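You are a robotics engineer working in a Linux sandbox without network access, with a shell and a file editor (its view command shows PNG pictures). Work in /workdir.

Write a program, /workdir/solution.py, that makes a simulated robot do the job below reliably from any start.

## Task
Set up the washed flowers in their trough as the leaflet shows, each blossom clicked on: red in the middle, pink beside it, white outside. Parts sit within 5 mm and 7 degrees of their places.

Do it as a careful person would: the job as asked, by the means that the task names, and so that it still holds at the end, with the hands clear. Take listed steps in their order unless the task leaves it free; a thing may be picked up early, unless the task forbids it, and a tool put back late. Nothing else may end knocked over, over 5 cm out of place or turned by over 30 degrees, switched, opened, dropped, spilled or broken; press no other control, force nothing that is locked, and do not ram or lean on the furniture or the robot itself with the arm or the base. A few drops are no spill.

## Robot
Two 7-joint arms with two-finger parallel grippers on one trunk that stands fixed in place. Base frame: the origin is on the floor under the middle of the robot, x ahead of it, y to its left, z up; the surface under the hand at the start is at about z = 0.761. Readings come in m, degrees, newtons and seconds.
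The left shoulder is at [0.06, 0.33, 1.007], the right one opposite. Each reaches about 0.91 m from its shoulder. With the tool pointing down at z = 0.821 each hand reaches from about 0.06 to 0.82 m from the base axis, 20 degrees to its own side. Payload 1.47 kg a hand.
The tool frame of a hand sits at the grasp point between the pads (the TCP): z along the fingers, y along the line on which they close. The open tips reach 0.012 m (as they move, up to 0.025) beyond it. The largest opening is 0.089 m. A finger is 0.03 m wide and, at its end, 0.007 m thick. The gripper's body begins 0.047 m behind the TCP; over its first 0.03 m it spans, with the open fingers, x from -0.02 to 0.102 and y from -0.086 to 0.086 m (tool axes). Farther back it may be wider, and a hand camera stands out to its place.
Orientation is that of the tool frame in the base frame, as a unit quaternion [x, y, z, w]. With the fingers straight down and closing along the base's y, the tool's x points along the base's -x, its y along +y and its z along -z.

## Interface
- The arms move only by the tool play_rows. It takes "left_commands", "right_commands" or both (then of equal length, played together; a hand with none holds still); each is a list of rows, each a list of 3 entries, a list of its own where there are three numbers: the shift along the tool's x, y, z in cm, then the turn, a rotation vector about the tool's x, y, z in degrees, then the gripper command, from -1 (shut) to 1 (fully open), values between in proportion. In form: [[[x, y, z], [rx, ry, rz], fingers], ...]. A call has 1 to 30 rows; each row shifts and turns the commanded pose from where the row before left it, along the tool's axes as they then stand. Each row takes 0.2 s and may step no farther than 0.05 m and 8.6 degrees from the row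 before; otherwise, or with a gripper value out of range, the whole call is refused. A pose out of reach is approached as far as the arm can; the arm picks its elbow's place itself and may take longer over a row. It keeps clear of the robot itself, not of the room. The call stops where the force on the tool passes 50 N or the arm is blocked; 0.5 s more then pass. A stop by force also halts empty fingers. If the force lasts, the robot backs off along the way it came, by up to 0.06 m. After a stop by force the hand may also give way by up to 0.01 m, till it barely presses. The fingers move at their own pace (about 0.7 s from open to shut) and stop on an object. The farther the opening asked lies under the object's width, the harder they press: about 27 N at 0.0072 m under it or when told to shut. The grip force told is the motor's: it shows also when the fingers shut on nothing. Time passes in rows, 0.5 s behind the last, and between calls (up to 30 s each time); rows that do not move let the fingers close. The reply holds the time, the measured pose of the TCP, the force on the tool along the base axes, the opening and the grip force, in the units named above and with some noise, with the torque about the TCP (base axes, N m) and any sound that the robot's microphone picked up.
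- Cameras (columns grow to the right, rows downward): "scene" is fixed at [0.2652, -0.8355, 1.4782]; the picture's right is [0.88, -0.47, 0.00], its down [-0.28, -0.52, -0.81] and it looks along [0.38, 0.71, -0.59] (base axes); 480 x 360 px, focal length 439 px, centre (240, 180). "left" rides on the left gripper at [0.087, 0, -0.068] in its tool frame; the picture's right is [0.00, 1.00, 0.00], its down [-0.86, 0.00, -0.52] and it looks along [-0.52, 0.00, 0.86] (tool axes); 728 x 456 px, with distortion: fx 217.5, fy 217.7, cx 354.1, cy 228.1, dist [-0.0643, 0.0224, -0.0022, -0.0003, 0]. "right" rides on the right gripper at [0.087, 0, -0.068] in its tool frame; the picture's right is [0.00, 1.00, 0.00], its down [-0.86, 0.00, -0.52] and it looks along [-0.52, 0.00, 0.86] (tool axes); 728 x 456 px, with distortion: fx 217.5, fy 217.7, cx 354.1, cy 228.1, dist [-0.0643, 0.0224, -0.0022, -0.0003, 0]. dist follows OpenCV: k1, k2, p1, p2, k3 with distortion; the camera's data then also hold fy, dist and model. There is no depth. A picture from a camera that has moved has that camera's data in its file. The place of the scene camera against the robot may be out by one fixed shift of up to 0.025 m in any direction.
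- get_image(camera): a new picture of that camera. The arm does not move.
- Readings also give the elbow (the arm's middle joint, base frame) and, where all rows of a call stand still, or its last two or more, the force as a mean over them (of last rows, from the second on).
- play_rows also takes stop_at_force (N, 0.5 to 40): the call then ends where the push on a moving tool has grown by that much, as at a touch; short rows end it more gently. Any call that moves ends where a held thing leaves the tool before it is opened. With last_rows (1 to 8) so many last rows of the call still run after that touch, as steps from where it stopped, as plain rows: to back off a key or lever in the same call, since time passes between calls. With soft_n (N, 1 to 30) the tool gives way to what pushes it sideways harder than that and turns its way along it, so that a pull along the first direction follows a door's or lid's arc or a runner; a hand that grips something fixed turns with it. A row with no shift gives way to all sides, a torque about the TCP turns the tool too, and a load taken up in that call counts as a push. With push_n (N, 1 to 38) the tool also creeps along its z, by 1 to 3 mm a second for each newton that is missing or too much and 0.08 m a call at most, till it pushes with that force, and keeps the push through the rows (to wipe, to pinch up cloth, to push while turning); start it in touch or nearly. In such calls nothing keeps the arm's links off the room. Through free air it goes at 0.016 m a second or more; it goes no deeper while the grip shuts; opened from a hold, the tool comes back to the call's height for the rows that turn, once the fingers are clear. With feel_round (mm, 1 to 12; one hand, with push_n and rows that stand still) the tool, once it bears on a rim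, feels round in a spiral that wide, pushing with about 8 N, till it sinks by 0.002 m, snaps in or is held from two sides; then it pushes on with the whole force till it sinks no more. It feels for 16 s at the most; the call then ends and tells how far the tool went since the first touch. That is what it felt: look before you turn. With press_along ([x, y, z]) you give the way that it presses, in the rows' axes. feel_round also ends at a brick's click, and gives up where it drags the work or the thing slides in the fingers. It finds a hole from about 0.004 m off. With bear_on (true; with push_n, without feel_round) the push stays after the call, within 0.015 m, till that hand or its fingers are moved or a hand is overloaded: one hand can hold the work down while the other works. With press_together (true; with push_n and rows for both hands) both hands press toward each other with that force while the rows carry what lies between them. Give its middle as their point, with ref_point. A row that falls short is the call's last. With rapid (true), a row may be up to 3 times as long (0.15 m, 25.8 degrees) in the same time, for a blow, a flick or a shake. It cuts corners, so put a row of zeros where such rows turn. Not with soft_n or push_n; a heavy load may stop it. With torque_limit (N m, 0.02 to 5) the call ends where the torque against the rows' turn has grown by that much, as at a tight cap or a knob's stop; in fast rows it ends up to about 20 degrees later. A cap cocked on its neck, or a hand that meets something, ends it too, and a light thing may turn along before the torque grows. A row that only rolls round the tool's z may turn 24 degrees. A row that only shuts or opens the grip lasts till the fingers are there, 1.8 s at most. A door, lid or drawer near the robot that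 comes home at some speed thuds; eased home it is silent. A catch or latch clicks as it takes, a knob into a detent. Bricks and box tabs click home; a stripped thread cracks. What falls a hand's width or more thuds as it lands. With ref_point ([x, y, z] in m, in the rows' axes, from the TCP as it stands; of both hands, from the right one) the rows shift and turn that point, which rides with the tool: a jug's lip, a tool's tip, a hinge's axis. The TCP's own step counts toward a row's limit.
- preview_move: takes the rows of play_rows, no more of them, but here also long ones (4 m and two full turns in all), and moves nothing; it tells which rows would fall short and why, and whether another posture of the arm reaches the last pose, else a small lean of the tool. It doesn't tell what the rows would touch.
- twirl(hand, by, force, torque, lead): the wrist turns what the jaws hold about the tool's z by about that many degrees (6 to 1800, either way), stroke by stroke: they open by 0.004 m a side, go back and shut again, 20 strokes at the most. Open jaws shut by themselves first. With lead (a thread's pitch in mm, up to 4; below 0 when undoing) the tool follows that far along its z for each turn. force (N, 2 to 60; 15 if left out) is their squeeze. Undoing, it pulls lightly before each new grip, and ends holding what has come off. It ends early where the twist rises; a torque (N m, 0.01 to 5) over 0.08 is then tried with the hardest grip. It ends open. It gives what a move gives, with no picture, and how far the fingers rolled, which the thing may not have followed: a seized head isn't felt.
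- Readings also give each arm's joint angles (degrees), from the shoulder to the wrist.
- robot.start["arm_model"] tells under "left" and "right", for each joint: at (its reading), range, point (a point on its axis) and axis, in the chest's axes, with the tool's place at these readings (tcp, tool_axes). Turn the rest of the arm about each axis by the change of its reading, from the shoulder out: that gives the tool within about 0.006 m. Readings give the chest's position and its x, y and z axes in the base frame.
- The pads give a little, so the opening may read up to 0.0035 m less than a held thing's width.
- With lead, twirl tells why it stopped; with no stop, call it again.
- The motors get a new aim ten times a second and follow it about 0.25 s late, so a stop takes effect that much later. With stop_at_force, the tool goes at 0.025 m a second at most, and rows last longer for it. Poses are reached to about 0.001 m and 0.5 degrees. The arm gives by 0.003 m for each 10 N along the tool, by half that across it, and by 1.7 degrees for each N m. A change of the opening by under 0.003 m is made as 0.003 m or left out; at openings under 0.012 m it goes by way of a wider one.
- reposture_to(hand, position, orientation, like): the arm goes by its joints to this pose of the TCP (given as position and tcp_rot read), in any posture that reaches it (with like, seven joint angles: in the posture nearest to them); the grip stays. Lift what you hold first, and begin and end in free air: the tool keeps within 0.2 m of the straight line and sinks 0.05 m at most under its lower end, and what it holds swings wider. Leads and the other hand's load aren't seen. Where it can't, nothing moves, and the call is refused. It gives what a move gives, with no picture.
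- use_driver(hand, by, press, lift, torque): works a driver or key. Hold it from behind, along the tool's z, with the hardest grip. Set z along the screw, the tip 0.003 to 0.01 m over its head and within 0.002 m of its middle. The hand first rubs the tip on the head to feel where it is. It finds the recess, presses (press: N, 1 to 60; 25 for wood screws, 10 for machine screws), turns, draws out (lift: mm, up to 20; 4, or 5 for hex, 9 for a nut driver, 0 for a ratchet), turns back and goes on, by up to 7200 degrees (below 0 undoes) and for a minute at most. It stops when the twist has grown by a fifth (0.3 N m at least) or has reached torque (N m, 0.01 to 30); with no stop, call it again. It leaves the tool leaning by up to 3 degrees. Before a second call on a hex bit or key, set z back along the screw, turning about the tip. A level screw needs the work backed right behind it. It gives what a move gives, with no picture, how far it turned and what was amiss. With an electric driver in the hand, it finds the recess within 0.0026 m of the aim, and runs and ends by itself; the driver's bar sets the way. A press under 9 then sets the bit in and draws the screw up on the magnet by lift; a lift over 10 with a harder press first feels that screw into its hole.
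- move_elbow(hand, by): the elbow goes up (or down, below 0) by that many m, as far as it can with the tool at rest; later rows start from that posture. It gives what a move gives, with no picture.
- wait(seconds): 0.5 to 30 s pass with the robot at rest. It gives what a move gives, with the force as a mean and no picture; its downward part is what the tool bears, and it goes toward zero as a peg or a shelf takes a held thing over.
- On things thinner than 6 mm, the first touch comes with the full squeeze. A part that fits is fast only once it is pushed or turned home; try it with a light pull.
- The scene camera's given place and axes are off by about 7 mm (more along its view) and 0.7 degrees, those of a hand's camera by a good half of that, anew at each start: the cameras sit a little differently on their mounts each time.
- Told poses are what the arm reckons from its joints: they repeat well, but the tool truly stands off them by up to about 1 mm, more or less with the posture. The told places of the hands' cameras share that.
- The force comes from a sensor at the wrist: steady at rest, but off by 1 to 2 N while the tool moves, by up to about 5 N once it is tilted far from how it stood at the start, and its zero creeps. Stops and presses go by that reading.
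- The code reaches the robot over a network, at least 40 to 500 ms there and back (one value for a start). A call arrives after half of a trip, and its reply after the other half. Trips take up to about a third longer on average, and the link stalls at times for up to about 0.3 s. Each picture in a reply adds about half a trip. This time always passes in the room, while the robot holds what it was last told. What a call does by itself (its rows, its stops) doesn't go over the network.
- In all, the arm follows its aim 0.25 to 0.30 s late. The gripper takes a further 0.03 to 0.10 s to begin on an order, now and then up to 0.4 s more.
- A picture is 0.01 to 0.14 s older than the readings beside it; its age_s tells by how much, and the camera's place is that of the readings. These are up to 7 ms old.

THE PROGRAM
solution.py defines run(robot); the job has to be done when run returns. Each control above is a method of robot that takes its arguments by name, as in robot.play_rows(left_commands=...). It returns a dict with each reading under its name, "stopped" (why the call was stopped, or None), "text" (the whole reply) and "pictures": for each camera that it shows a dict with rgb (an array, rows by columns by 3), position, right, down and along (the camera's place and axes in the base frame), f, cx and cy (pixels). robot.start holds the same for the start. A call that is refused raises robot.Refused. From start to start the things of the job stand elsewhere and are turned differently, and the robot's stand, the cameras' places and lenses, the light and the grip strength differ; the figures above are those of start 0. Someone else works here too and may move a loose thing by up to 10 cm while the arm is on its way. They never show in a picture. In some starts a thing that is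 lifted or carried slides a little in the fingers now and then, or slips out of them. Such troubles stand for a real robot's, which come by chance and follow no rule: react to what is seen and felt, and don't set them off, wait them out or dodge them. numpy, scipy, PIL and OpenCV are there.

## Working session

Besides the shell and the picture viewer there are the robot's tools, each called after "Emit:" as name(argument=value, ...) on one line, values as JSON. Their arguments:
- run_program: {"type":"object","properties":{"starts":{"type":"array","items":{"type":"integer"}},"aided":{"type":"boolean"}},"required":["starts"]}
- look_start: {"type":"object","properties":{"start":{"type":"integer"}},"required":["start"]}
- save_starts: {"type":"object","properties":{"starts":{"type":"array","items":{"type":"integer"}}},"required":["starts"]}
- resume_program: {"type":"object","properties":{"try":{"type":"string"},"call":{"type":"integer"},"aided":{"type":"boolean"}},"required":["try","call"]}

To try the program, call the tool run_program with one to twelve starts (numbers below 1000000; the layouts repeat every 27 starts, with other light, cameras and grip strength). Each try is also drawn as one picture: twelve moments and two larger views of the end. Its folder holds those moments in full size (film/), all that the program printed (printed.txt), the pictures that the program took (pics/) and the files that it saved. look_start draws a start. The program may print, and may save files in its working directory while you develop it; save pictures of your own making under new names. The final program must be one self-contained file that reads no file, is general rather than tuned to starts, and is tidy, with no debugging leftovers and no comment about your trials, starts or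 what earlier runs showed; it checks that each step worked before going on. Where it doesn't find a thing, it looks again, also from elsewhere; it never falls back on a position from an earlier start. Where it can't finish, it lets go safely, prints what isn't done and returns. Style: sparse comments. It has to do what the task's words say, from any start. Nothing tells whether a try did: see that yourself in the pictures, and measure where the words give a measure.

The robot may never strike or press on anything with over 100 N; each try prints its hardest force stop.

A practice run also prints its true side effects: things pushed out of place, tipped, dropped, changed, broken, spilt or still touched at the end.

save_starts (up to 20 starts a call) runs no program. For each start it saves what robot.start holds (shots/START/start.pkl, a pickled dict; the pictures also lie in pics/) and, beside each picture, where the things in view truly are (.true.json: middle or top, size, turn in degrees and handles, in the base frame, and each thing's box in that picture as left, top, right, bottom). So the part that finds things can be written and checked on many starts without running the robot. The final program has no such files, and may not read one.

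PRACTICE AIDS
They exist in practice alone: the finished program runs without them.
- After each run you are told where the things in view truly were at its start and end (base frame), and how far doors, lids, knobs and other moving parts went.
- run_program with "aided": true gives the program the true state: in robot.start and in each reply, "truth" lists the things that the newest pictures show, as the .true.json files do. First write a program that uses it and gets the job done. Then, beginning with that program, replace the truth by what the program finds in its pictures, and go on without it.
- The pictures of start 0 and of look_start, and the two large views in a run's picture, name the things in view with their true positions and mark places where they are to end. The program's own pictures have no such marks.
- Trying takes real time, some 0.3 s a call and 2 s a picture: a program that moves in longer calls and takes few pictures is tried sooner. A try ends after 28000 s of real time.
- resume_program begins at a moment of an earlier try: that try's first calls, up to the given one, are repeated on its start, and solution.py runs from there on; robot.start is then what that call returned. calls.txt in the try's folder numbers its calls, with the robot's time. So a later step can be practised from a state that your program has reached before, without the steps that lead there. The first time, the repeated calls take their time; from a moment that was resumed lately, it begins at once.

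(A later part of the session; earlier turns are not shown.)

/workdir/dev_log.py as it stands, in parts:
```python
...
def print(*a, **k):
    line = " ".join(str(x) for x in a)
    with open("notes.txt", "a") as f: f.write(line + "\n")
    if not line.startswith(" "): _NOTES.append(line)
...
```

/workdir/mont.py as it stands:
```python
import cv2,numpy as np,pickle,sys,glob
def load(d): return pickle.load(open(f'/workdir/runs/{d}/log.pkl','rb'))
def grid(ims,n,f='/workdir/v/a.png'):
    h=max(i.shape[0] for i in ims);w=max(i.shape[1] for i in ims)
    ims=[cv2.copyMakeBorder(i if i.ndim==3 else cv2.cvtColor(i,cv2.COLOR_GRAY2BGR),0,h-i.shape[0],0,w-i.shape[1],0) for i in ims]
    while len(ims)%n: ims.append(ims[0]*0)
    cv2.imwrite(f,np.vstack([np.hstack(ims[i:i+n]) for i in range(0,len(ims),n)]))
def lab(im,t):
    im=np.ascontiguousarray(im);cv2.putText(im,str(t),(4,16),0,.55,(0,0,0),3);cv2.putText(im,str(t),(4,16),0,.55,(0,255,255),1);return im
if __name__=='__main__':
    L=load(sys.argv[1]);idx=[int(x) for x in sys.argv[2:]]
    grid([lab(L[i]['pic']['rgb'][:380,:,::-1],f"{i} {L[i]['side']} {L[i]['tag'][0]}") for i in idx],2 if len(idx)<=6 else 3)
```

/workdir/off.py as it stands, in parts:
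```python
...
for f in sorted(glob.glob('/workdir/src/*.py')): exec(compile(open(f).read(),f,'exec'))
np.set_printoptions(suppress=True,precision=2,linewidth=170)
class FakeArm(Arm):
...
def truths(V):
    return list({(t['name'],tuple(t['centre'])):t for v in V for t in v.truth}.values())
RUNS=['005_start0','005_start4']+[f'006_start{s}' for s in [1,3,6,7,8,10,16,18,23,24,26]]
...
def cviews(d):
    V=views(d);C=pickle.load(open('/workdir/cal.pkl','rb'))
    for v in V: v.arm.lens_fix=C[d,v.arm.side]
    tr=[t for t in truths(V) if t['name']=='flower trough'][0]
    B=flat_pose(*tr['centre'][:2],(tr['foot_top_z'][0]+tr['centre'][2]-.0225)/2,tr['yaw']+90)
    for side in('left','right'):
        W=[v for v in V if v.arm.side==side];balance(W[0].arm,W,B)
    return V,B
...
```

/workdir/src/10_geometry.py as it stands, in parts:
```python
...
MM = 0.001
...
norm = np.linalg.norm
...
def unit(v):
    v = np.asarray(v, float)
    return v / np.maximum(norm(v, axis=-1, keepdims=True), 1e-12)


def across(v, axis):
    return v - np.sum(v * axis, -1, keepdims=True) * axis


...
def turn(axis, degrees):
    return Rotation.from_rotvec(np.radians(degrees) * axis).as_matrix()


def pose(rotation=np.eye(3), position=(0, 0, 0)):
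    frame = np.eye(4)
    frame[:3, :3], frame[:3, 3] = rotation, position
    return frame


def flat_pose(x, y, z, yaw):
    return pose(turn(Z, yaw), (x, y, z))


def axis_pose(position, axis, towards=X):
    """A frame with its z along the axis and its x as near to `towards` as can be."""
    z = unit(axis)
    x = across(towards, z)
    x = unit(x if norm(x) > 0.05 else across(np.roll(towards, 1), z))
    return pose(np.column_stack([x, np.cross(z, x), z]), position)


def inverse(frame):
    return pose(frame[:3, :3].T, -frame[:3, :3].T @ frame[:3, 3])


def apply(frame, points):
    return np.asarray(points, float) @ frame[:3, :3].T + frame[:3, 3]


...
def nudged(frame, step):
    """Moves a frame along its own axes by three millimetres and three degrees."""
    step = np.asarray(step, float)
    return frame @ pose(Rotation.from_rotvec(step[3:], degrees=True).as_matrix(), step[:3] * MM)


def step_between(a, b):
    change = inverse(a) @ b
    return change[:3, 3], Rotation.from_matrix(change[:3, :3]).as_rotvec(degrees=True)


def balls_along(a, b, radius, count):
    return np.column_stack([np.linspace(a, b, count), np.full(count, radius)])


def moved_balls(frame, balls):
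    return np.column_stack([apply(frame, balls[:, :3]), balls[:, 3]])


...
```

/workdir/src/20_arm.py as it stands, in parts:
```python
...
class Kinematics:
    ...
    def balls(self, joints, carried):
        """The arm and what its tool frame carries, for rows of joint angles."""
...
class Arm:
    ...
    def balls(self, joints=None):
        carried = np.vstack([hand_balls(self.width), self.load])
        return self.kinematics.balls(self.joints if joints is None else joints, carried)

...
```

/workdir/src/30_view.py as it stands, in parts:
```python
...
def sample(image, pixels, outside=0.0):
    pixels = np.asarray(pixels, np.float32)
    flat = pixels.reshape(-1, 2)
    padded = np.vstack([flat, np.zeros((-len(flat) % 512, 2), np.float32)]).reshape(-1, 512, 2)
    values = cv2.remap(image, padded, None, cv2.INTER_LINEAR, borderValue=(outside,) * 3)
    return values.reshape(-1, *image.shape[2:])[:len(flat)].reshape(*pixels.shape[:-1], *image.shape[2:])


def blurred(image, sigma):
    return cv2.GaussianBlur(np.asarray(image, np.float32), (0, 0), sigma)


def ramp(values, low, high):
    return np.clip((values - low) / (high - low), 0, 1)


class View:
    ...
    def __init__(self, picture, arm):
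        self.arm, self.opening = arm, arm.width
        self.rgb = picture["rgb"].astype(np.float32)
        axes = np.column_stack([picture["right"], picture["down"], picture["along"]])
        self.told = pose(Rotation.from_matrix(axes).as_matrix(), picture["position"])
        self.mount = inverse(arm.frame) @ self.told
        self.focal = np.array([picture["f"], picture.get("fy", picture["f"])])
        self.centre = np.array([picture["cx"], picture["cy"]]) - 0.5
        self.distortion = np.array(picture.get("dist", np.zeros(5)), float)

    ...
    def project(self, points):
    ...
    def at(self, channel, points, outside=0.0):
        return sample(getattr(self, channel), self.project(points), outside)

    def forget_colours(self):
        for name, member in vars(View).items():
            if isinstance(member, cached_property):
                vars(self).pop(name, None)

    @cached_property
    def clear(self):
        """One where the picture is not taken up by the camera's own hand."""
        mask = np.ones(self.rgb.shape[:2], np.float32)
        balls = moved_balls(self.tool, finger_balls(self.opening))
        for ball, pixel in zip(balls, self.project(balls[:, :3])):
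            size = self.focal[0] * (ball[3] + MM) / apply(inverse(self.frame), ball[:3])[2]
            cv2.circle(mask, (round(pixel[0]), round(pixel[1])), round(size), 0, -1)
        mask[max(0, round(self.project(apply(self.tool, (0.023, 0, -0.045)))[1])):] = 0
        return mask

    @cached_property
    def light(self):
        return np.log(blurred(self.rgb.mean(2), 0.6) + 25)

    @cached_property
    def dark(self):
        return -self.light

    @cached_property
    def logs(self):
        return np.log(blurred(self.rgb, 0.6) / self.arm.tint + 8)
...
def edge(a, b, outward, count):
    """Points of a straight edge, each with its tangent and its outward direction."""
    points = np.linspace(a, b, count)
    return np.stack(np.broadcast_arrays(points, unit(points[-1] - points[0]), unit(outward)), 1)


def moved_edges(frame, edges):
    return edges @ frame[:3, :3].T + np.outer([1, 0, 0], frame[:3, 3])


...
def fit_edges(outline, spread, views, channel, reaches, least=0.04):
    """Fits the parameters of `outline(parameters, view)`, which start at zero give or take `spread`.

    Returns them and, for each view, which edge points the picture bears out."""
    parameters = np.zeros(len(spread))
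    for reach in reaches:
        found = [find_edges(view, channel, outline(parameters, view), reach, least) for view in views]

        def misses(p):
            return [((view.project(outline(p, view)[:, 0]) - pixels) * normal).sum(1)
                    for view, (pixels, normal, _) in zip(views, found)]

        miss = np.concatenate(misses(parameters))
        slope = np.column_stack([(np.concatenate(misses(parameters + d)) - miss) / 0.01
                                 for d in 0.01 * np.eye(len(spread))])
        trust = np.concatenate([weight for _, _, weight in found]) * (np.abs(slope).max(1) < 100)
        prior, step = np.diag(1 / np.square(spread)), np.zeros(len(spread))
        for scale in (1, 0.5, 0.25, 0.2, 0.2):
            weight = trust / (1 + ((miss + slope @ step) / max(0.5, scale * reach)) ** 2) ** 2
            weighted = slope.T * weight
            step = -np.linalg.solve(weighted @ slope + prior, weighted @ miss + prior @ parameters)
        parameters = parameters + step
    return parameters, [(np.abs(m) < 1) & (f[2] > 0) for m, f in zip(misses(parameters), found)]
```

View /workdir/v/a.png

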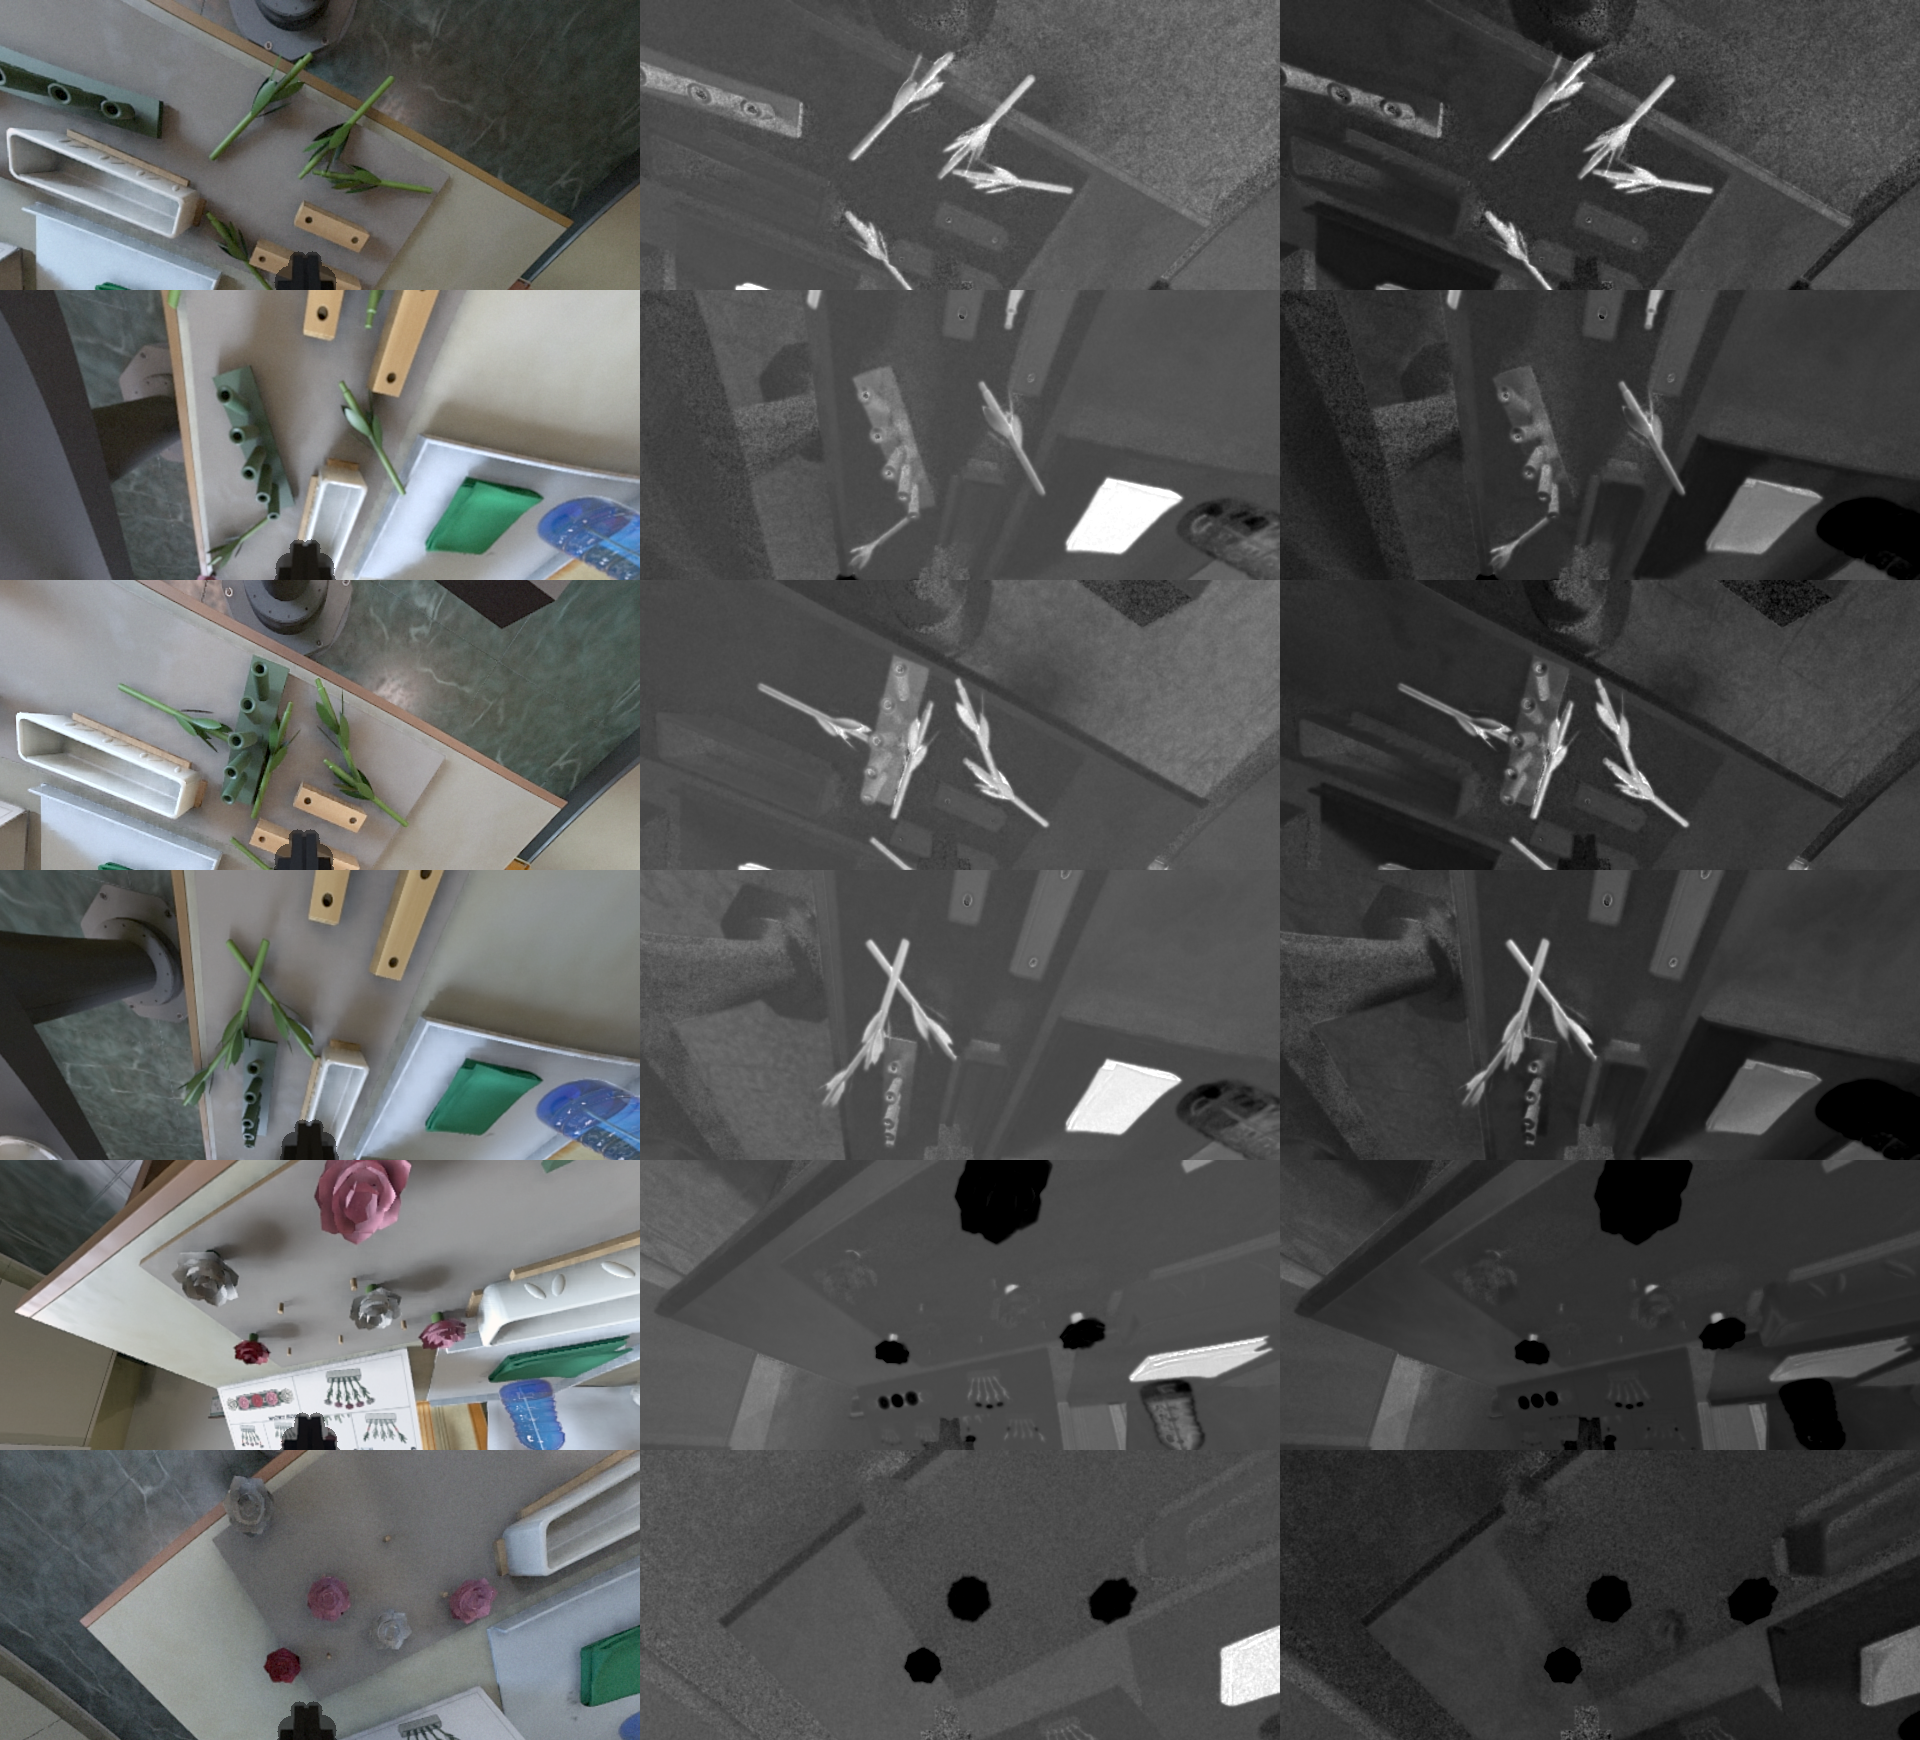

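```bash
cd /workdir; cat > src/40_parts.py <<'E'
# ---------------------------------------------------------------- shapes of the parts
# The bench frame lies on the board under the trough's middle: x away from the robot, y along the trough.

TROUGH = np.array([27, 92, 45]) * MM
RACKS = [(np.array([15, 265, 15]) * MM, np.array([14, 79, 15]) * MM),
         (np.array([-60, 265, 15]) * MM, np.array([14, 46.5, 15]) * MM)]
RACK_HOLES = np.array([(15, 200, 30), (15, 265, 30), (15, 330, 30), (-60, 232.5, 30), (-60, 297.5, 30)]) * MM
PEGS = np.array([(5, -170, 5), (5, -250, 5), (5, -330, 5), (-85, -210, 5), (-85, -290, 5)]) * MM
PLATE = np.array([21, 86, 8]) * MM
MOUTHS = np.array([(0, 0, 76), (0, 34.5, 65.5), (0, -34.5, 65.5), (0, 68, 54.5), (0, -68, 54.5)]) * MM
TUBE_AXES = np.array([turn(X, -lean) @ Z for lean in (0, 12, -12, 23, -23)])
TUBE_RADIUS, BORE_RADIUS, BORE_DEPTH = 7.5 * MM, 4.6 * MM, 40 * MM
STEM_LENGTH, STEM_RADIUS, PIN_LENGTH, PIN_RADIUS = 160 * MM, 4 * MM, 10 * MM, 3 * MM
SOCKET_RADIUS = 6.2 * MM


def ring(centre, axis, radius, count, outward=1):
    frame = axis_pose(centre, axis)
    angles = np.linspace(0, 2 * np.pi, count, endpoint=False)
    radial = np.column_stack([np.cos(angles), np.sin(angles), 0 * angles])
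    return moved_edges(frame, np.stack([radius * radial, np.cross(Z, radial), outward * radial], 1))


def rod_sides(a, b, radius, view, count):
    side = unit(np.cross(b - a, a - view.position))
    return np.vstack([edge(a + s * radius * side, b + s * radius * side, s * side, count) for s in (-1, 1)])


def rod_end(end, outward, radius, view):
    """The part of a rod's end that stands out against what lies behind it."""
    sight = unit(end - view.position)
    front = unit(across(sight, outward)) * (-1 if sight @ outward > 0 else 1)
    angles = np.radians([-35, -17, 0, 17, 35])[:, None]
    radial = np.cos(angles) * front + np.sin(angles) * np.cross(outward, front)
    return np.stack([end + radius * radial, np.cross(outward, radial), np.tile(outward, (5, 1))], 1)


def top_edges(centre, half, view, inset=0.0):
    """A box's top edges on the sides turned from the camera, or with `inset` its inner rim on the others."""
    edges = []
    for out, run in ((X, Y), (-X, Y), (Y, X), (-Y, X)):
        middle = centre + half[2] * Z + (np.abs(out) @ half - inset) * out
        length = half @ run - 8 * MM
        if inset or (middle - view) @ out > 0:
            edges.append(edge(middle - length * run, middle + length * run, -out if inset else out,
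                              int(length / (6 * MM)) + 5))
    return edges


def blocked(eye, points, balls):
    """Tells for each point whether one of the balls hides it."""
    if not len(balls):
        return np.zeros(np.shape(points)[:-1], bool)
    rays, centres = unit(points - eye), balls[:, :3] - eye
    along = rays @ centres.T
    near = (centres ** 2).sum(1) - along ** 2 < balls[:, 3] ** 2
    return (near & (along > 0) & (along < norm(points - eye, axis=-1)[..., None])).any(-1)


def along(part, *millimetres):
    """Points on the axis of a stem or blossom, measured from its lower end."""
    return np.squeeze(part[:3, 3] + MM * np.array(millimetres, float)[:, None] * part[:3, 2])


STEM_BALLS = np.vstack([balls_along(3 * MM * Z, 157 * MM * Z, 4.5 * MM, 28),
                        MM * np.array([(0, 0, 88, 8), (0, 0, 98, 12), (0, 0, 110, 16), (0, 0, 122, 18),
                                       (0, 0, 132, 15)])])
HOLDER_BALLS = np.vstack([balls_along(m - 5 * MM * a, m - m[2] / a[2] * a * 0.85, 8 * MM, 7)
                          for m, a in zip(MOUTHS, TUBE_AXES)]
                         + [balls_along((x, -0.082, 0.004), (x, 0.082, 0.004), 6 * MM, 21)
                            for x in (-0.017, -0.006, 0.006, 0.017)])
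BLOSSOM_BALLS = np.vstack([MM * np.array([(0, 0, 6, 7), (0, 0, 25, 14)]),
                           np.column_stack([ring(27 * MM * Z, Z, 14 * MM, 10)[:, 0], np.full(10, 10 * MM)])])


# ---------------------------------------------------------------- finding the parts

def plan_grid(frame, x_range, y_range, z, step):
    x, y = np.meshgrid(np.arange(*x_range, step), np.arange(*y_range, step), indexing="ij")
    return apply(frame, np.stack([x, y, np.full_like(x, z)], -1))


def pooled(views, channel, points, unseen=0.0):
    """A channel's mean at the points over the views that show them."""
    total, count = 1e-3 * unseen, 1e-3
    for view in views:
        pixels = view.project(points)
        clear = sample(view.clear, pixels)
        total, count = total + clear * sample(getattr(view, channel), pixels), count + clear
    return total / count


def best_placing(layers, yaws, step):
    """Slides weighted point patterns over maps; gives the best score, its cell and its yaw."""
    best = (-np.inf, None, None)
    for yaw in yaws:
        score = 0
        for image, points, weight in layers:
            cells = np.round(points @ turn(Z, yaw).T / step).astype(int)[:, :2]
            size = np.abs(cells).max(0)
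            kernel = np.zeros(2 * size + 1, np.float32)
            np.add.at(kernel, tuple((cells + size).T), weight / len(cells))
            score = score + cv2.filter2D(image.astype(np.float32), -1, kernel, borderType=cv2.BORDER_REPLICATE)
        if score.max() > best[0]:
            best = (score.max(), np.unravel_index(score.argmax(), score.shape), yaw)
    return best


def border(centre, half, grow):
    corners = centre + (half + grow) * np.array([(1, 1, 0), (1, -1, 0), (-1, -1, 0), (-1, 1, 0), (1, 1, 0)])
    return np.vstack([np.linspace(a, b, int(norm(b - a) / (2 * MM)) + 1) for a, b in zip(corners, corners[1:])])


def find_bench(view, surface):
    """A rough bench frame, from the trough's bright rim and the two wooden racks."""
    step = 2.5 * MM
    grid = plan_grid(np.eye(4), (0.3, 0.95), (-0.45, 0.7), surface + 0.046, step)
    light, warm = view.at("light", grid, 4.5), view.at("warm", grid)
    wood = ramp(warm - np.median(warm), 0.1, 0.45)
    layers = [(light, border(0, TROUGH, -2 * MM), 1), (light, border(0, TROUGH, 8 * MM), -1)]
    for centre, half in RACKS:
        layers += [(wood, border(centre, half, -7 * MM), 0.5), (wood, border(centre, half, 12 * MM), -0.5)]
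    score, cell, yaw = best_placing(layers, np.arange(-30, 31, 2), step)
    return flat_pose(*grid[cell][:2], surface + 0.008, yaw) if score > 0.5 else None


def fit_trough(guess, views, reaches=(8, 4, 2, 2)):
    def placed(p):
        return nudged(guess, [*p[:3], 0, 0, p[3]])

    def outline(p, view):
        eye, half = apply(inverse(guess), view.position), TROUGH * [1, 1, 0.5]
        edges = top_edges(half[2] * Z, half, eye) + top_edges(half[2] * Z, half, eye, 4.6 * MM)
        return moved_edges(placed(p), np.vstack(edges))

    step, seen = fit_edges(outline, [10, 10, 10, 3], views, "light", reaches)
    return placed(step), np.concatenate(seen).mean()


def fit_holder(guess, views, spread, reaches=(5, 3, 2, 2)):
    solid = moved_balls(guess, HOLDER_BALLS)

    def all_edges(frame, view):
        eye, half = apply(inverse(guess), view.position), PLATE * [1, 1, 0.5]
        sides = [moved_edges(frame, e) for e in top_edges(half[2] * Z, half, eye)]
        for out, run in ((X, Y), (-X, Y), (Y, X), (-Y, X)):
            if (eye - out * half) @ out > 0:
                length = run * (half - 5 * MM)
                sides.append(moved_edges(frame, edge(out * half - length, out * half + length, -Z, 10)))
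        bores = []
        for mouth, axis in zip(apply(frame, MOUTHS), TUBE_AXES @ frame[:3, :3].T):
            sides += [rod_sides(mouth - 35 * MM * axis, mouth - 2 * MM * axis, TUBE_RADIUS, view, 7),
                      rod_end(mouth, axis, TUBE_RADIUS, view)]
            bores.append(ring(mouth, axis, BORE_RADIUS, 10))
        return np.vstack(sides), np.vstack(bores)

    shown = {}
    for view in views:
        sides, bores = all_edges(guess, view)
        sight = unit(sides[:, 0] - view.position)
        beside = sides[:, 0] + 3.5 * MM * unit(across(sides[:, 2], sight))
        steep = (unit(view.position - bores[:, 0]) * np.repeat(TUBE_AXES @ guess[:3, :3].T, 10, 0)).sum(1) > 0.6
        shown[view] = np.concatenate([~blocked(view.position, 2 * beside - view.position, solid), steep])
        shown[view] &= view.shows(np.vstack([sides, bores])[:, 0])
    step, seen = fit_edges(lambda p, view: np.vstack(all_edges(nudged(guess, p), view))[shown[view]],
                           spread, views, "dark", reaches)
    return nudged(guess, step), np.concatenate(seen + [[False] * 10]).mean()


def find_holder(views, bench):
    """The holder standing on the board, or None."""
    step = 2 * MM

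    def layer(z):
        return plan_grid(bench, (-0.24, 0.12), (-0.45, 0.5), z, step)

    grid = layer(PLATE[2])
    plate = pooled(views, "holder_like", grid)
    layers = [(plate, border(0, PLATE, -4 * MM), 0.6), (plate, border(0, PLATE, 5 * MM), -0.6)]
    layers += [(pooled(views, "holder_like", layer(mouth[2] - 5 * MM)), mouth * [(1, 1, 0), (1, -1, 0)], 0.13)
               for mouth in MOUTHS[::2]]
    score, cell, yaw = best_placing(layers, np.arange(-90, 90, 2), step)
    return pose(bench[:3, :3] @ turn(Z, yaw), grid[cell] - PLATE[2] * Z) if score > 0.35 else None


def stem_scores(feet, axes, views):
    """How well stems at these places would explain the pictures."""
    core, bare, leafy, ends = np.linspace(3, 157, 20), [5, 20, 35, 50, 65, 155], [100, 110, 120], [-4, -9, 164, 169]
    sides = np.repeat([0, 1, -1, 1, -1, 0], [20, 6, 6, 3, 3, 4]) * 7.5 * MM
    heights = np.concatenate([core, bare, bare, leafy, leafy, ends]) * MM
    weights = np.repeat([1 / 20, -0.4 / 12, 0.15 / 6, -0.3 / 4], [20, 12, 6, 4])
    total, count = 0, 1e-3
    for view in views:
        side = unit(np.cross(axes, feet - view.position))
        pixels = view.project(feet[:, None] + heights[:, None] * axes[:, None] + sides[:, None] * side[:, None])
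        clear = sample(view.clear, pixels)
        value = sample(view.stem_like, pixels)
        clear = clear * np.where(weights > 0, 0.5 + value, 1.5 - value)
        total, count = total + clear * value, count + clear
    return (total / np.maximum(count, 2)) @ weights


def polish(score, places, axes, rounds, shift, lean, tries=24):
    """Random search that improves several guesses of a place and an axis at once."""
    random, count = np.random.default_rng(0), len(places)
    for scale in np.geomspace(1, 0.15, rounds):
        noise = scale * random.normal(size=(count, tries, 7)) * (np.arange(tries) > 0)[:, None]
        new_places = places[:, None] + shift * (noise[..., :3] + 2 * noise[..., 6:] * axes[:, None])
        new_axes = unit(axes[:, None] + lean * noise[..., 3:6])
        scores = score(new_places.reshape(-1, 3), new_axes.reshape(-1, 3)).reshape(count, tries)
        best = np.arange(count), scores.argmax(1)
        places, axes = new_places[best], new_axes[best]
    return places, axes, scores[best]


def green_cloud(views, frame, x_range, y_range, z_range, least=0.6, step=3 * MM):
    """The points of a volume that have the stems' colour in most views."""
    flat = plan_grid(frame, x_range, y_range, 0, step).reshape(-1, 3)
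    cloud = []
    for z in np.arange(*z_range, 1.5 * step):
        points, hits, count = flat + z * Z, 0, 0
        for view in views:
            pixels = view.project(points)
            clear = sample(view.clear, pixels)
            hits, count = hits + clear * sample(view.stem_like, pixels), count + clear
        cloud.append(points[(hits > 1.4) & (hits > least * count)])
    return np.vstack(cloud)


def off_axis(points, part, low, high):
    """The distance of points from a stretch of a part's axis, given in millimetres."""
    local = apply(inverse(part), points)
    return norm(local - np.clip(local[..., 2:], low * MM, high * MM) * Z, axis=-1)


def fit_stem(guess, views, spread=(4, 4, 6, 4, 4), reaches=(4, 3, 2, 2), lowest=2):
    """Refines a stem's pose; also gives the share of its outline that the pictures bear out."""
    def placed(p):
        return nudged(guess @ pose(position=0.05 * Z), [*p, 0]) @ pose(position=-0.05 * Z)

    def outline(p, view):
        stem = placed(p)
        edges = [rod_sides(*along(stem, lowest, 70), STEM_RADIUS, view, 14),
                 rod_sides(*along(stem, 142, 148), STEM_RADIUS, view, 3),
                 rod_sides(*along(stem, 152, 158), PIN_RADIUS, view, 4),
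                 rod_end(along(stem, 160), stem[:3, 2], PIN_RADIUS, view)]
        return np.vstack(edges + [rod_end(stem[:3, 3], -stem[:3, 2], STEM_RADIUS, view)] * (lowest < 5))

    shown = {view: view.shows(outline(np.zeros(5), view)[:, 0]) for view in views}
    step, seen = fit_edges(lambda p, view: outline(p, view)[shown[view]], spread, views, "stem_edge", reaches, 0.08)
    return placed(step), np.concatenate(seen + [[False] * 5]).mean()


def find_stems(views, cloud, known=()):
    """Stems that run through the cloud, the surest first."""
    random, stems = np.random.default_rng(0), []

    def score(middles, axes):
        return stem_scores(middles - 0.08 * axes, axes, views)

    def without(stem):
        return cloud[(off_axis(cloud, stem, 0, 160) > 8 * MM) & (off_axis(cloud, stem, 100, 130) > 16 * MM)]

    for stem in known:
        cloud = without(stem)
    for _ in range(8):
        if len(cloud) < 25:
            break
        a, b = cloud[random.integers(len(cloud), size=(2, 30000))]
        fitting = np.abs(norm(b - a, axis=1) - 0.095) < 0.06
        a, b = a[fitting][:2500], b[fitting][:2500]
        if len(a) < 10:
            break
        axes = unit(b - a)
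        middles = (a + b) / 2 + axes * ((STEM_LENGTH - norm(b - a, axis=1)) * random.uniform(-.5, .5, len(a)))[:, None]
        best = np.argsort(-score(middles, axes))[:6]
        middles, axes, scores = polish(score, np.vstack([middles[best]] * 2), np.vstack([axes[best], -axes[best]]),
                                       14, 3 * MM, 0.05)
        best = scores.argmax()
        if scores[best] < 0.55:
            break
        stem = axis_pose(middles[best] - 0.08 * axes[best], axes[best])
        shaft = along(stem, *range(0, 70, 5))
        if not any((off_axis(shaft, other, 0, 160) < 6 * MM).mean() > 0.5 for other in [*known, *stems]):
            fitted, support = fit_stem(stem, views)
            if support > 0.3:
                stems.append(fitted)
                DEBUG("stem", scores[best], support)
        cloud = without(stem)
    return stems
E
python3 - <<'E'
s=open('src/30_view.py').read()
s=s.replace('''    @cached_property
    def warm(self):''','''    @cached_property
    def stem_like(self):
        return ramp(self.lime, 0.28, 0.5) * ramp(self.warm, -0.15, 0.05)

    @cached_property
    def stem_edge(self):
        return np.clip(self.lime, 0.05, 0.8)

    @cached_property
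    def holder_like(self):
        return ramp(blurred(self.green, 1), 0.05, 0.14) * ramp(-blurred(self.warm, 1), -0.35, -0.2)

    @cached_property
    def warm(self):''')
s=s.replace('''    def forget_colours''','''    def shows(self, points):
        return (self.at("clear", points) > 0.99) & ~blocked(self.position, points, self.hiders)

    def forget_colours''').replace("        self.focal =","        self.hiders = np.zeros((0, 4))\n        self.focal =")
s=s.replace('''    parameters = np.zeros(len(spread))
''','''    parameters = np.zeros(len(spread))
    views = [view for view in views if len(outline(parameters, view))]
    if not views:
        return parameters, [np.zeros(1, bool)]
''')
open('src/30_view.py','w').write(s)
s=open('off.py').read()
s=s.replace("np.set_print","DBG=[]\ndef DEBUG(*a): DBG.append(a)\nnp.set_print")
open('off.py','w').write(s)
E
cat > t_det.py <<'E'
from off import *
ims=[]
for d in RUNS:
    V0=views(d);V,B=cviews(d);T=truths(V);t0=time.time()
    b=find_bench(V0[1],.761);e=lambda A,C:np.r_[step_between(A,C)][[0,1,2,5]]*[1e3,1e3,1e3,1]
    B1,s1=fit_trough(b,[V[i] for i in(4,5,6)]);B2,s2=fit_trough(B1,[V[14],V[15]])
    h=[t for t in T if 'holder' in t['name']][0];H=flat_pose(*h['centre'][:2],B[2,3],(h['yaw']+180)%180-90)
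    W=V[4:11];h0=find_holder(W,B1);h1,s3=fit_holder(h0,W,[4,4,2,.01,.01,3])
    print(d,'rough',e(B,b).round(),'L',e(B,B1).round(1),round(s1,2),'R-L',e(B1,B2).round(1),'hold',e(H,h0).round(),e(H,h1).round(1),round(s3,2))
    DBG.clear();cl=green_cloud(W,B1,(-.3,.2),(-.25,.56),(-.008,.18));S=find_stems(W,cl)
    C=np.array([t['centre'] for t in T if 'leafy' in t['name']])
    print('     ',len(cl),[(round(norm(C-along(s,80),axis=1).min()*1e3),round(float(g[1]),2),round(float(g[2]),2)) for s,g in zip(S,DBG)],round(time.time()-t0,1))
E
python3 t_det.py
```

```text
005_start0 rough [-1. -5.  0.  2.] L [ 0.2 -1.1 -0.6  0.5] 0.73 R-L [-1.3 -0.4  1.6 -0.4] hold [ 2.  2. -1. -0.] [ 1.   0.1 -0.8 -0.4] 0.46
      65658 [] 5.8
005_start4 rough [ 4.  1. -9.  1.] L [-0.4 -0.8 -0.4 -0.3] 0.74 R-L [ 0.2  0.8  1.  -0.1] hold [-0.  5. -0.  1.] [ 0.8  4.  -2.2  0.2] 0.34
      118503 [] 6.0
006_start1 rough [-1.  0.  2.  1.] L [ 0.5 -1.2  0.6 -0.5] 0.57 R-L [-1.1  0.8 -0.6  0.2] hold [-0. -1.  1. -0.] [-0.5 -0.8 -0.1  0.1] 0.52
      64354 [] 5.6
006_start3 rough [-3. -3.  4.  1.] L [-0.1 -0.3 -0.2 -0.5] 0.77 R-L [ 1.5 -0.8 -1.1 -0.3] hold [-0.  1. -0.  1.] [-0.7 -1.   0.1  0.1] 0.55
      64917 [] 5.6
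006_start6 rough [-2. -0.  2.  3.] L [-0.2 -0.4 -1.2  0.9] 0.7 R-L [-1.1  0.   1.4 -0.1] hold [-1.  4. -1.  2.] [-0.   0.9  0.1  1. ] 0.47
      85336 [] 5.7
006_start7 rough [-3. -0.  9.  1.] L [-1.3 -0.5  0.3  0.5] 0.63 R-L [0.4 0.2 0.1 0.1] hold [ 1.  3.  0. -2.] [-0.1 -0.2 -0.8 -0.6] 0.43
      71011 [] 6.0
006_start8 rough [-2. -6.  2.  2.] L [ 0.8 -0.  -0.9  0.7] 0.75 R-L [-0.5 -0.7  0.9 -0.1] hold [ 2.  4. -1.  1.] [ 0.4  0.4 -1.2  0.2] 0.47
      98965 [(1, 1.09, 0.79), (4, 1.05, 0.62), (200, 0.93, 0.34)] 5.8
006_start10 rough [-38.  -1.  -4.  -6.] L [-48.3   3.7  -1.3  -0.5] 0.2 R-L [-0.9 -2.   2.5  0.8] hold [ 2.  4. -1. -1.] [ 0.8  0.2 -1.1 -0.2] 0.5
      87026 [] 5.0
006_start16 rough [ 6. -7.  5.  2.] L [-0.1 -1.2 -0.1 -0.3] 0.8 R-L [-0.9  0.7  0.7  0. ] hold [ 1. -1. -0.  2.] [ 0.7  0.3 -1.3  0. ] 0.59
      64887 [] 5.8
006_start18 rough [ 1.  1. -8.  2.] L [-0.1 -1.   0.3  0. ] 0.71 R-L [-0.3  0.2  0.1  0.1] hold [0. 3. 0. 3.] [ 0.2 -0.3 -0.8  0.4] 0.56
      112630 [] 6.0
006_start23 rough [ 5. -2. -7.  1.] L [ 0.1 -0.6 -0.3  0.3] 0.73 R-L [-0.9  1.1  1.1  0.1] hold [-1.  3. -0.  0.] [ 0.4  0.1 -0.5 -0.2] 0.6
      56178 [(1, 1.05, 0.88)] 5.9
006_start24 rough [-1. -7.  5.  2.] L [ 0.1 -0.4 -0.5  0.2] 0.76 R-L [-0.1 -0.1  0.8 -0.2] hold [ 1.  1. -0. -1.] [-0.2  0.1 -1.3  0.3] 0.6
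      2116 [(1, 0.9, 0.86), (12, 0.88, 0.54), (12, 0.86, 0.53), (1, 0.84, 0.85)] 5.9
006_start26 rough [-2. -2. -6.  1.] L [-0.6 -0.7  0.4  0.2] 0.66 R-L [-0.3 -0.7 -2.4 -0.3] hold [3. 4. 0. 0.] [ 0.8  3.1  1.5 -0.4] 0.35
      90895 [] 5.9
```

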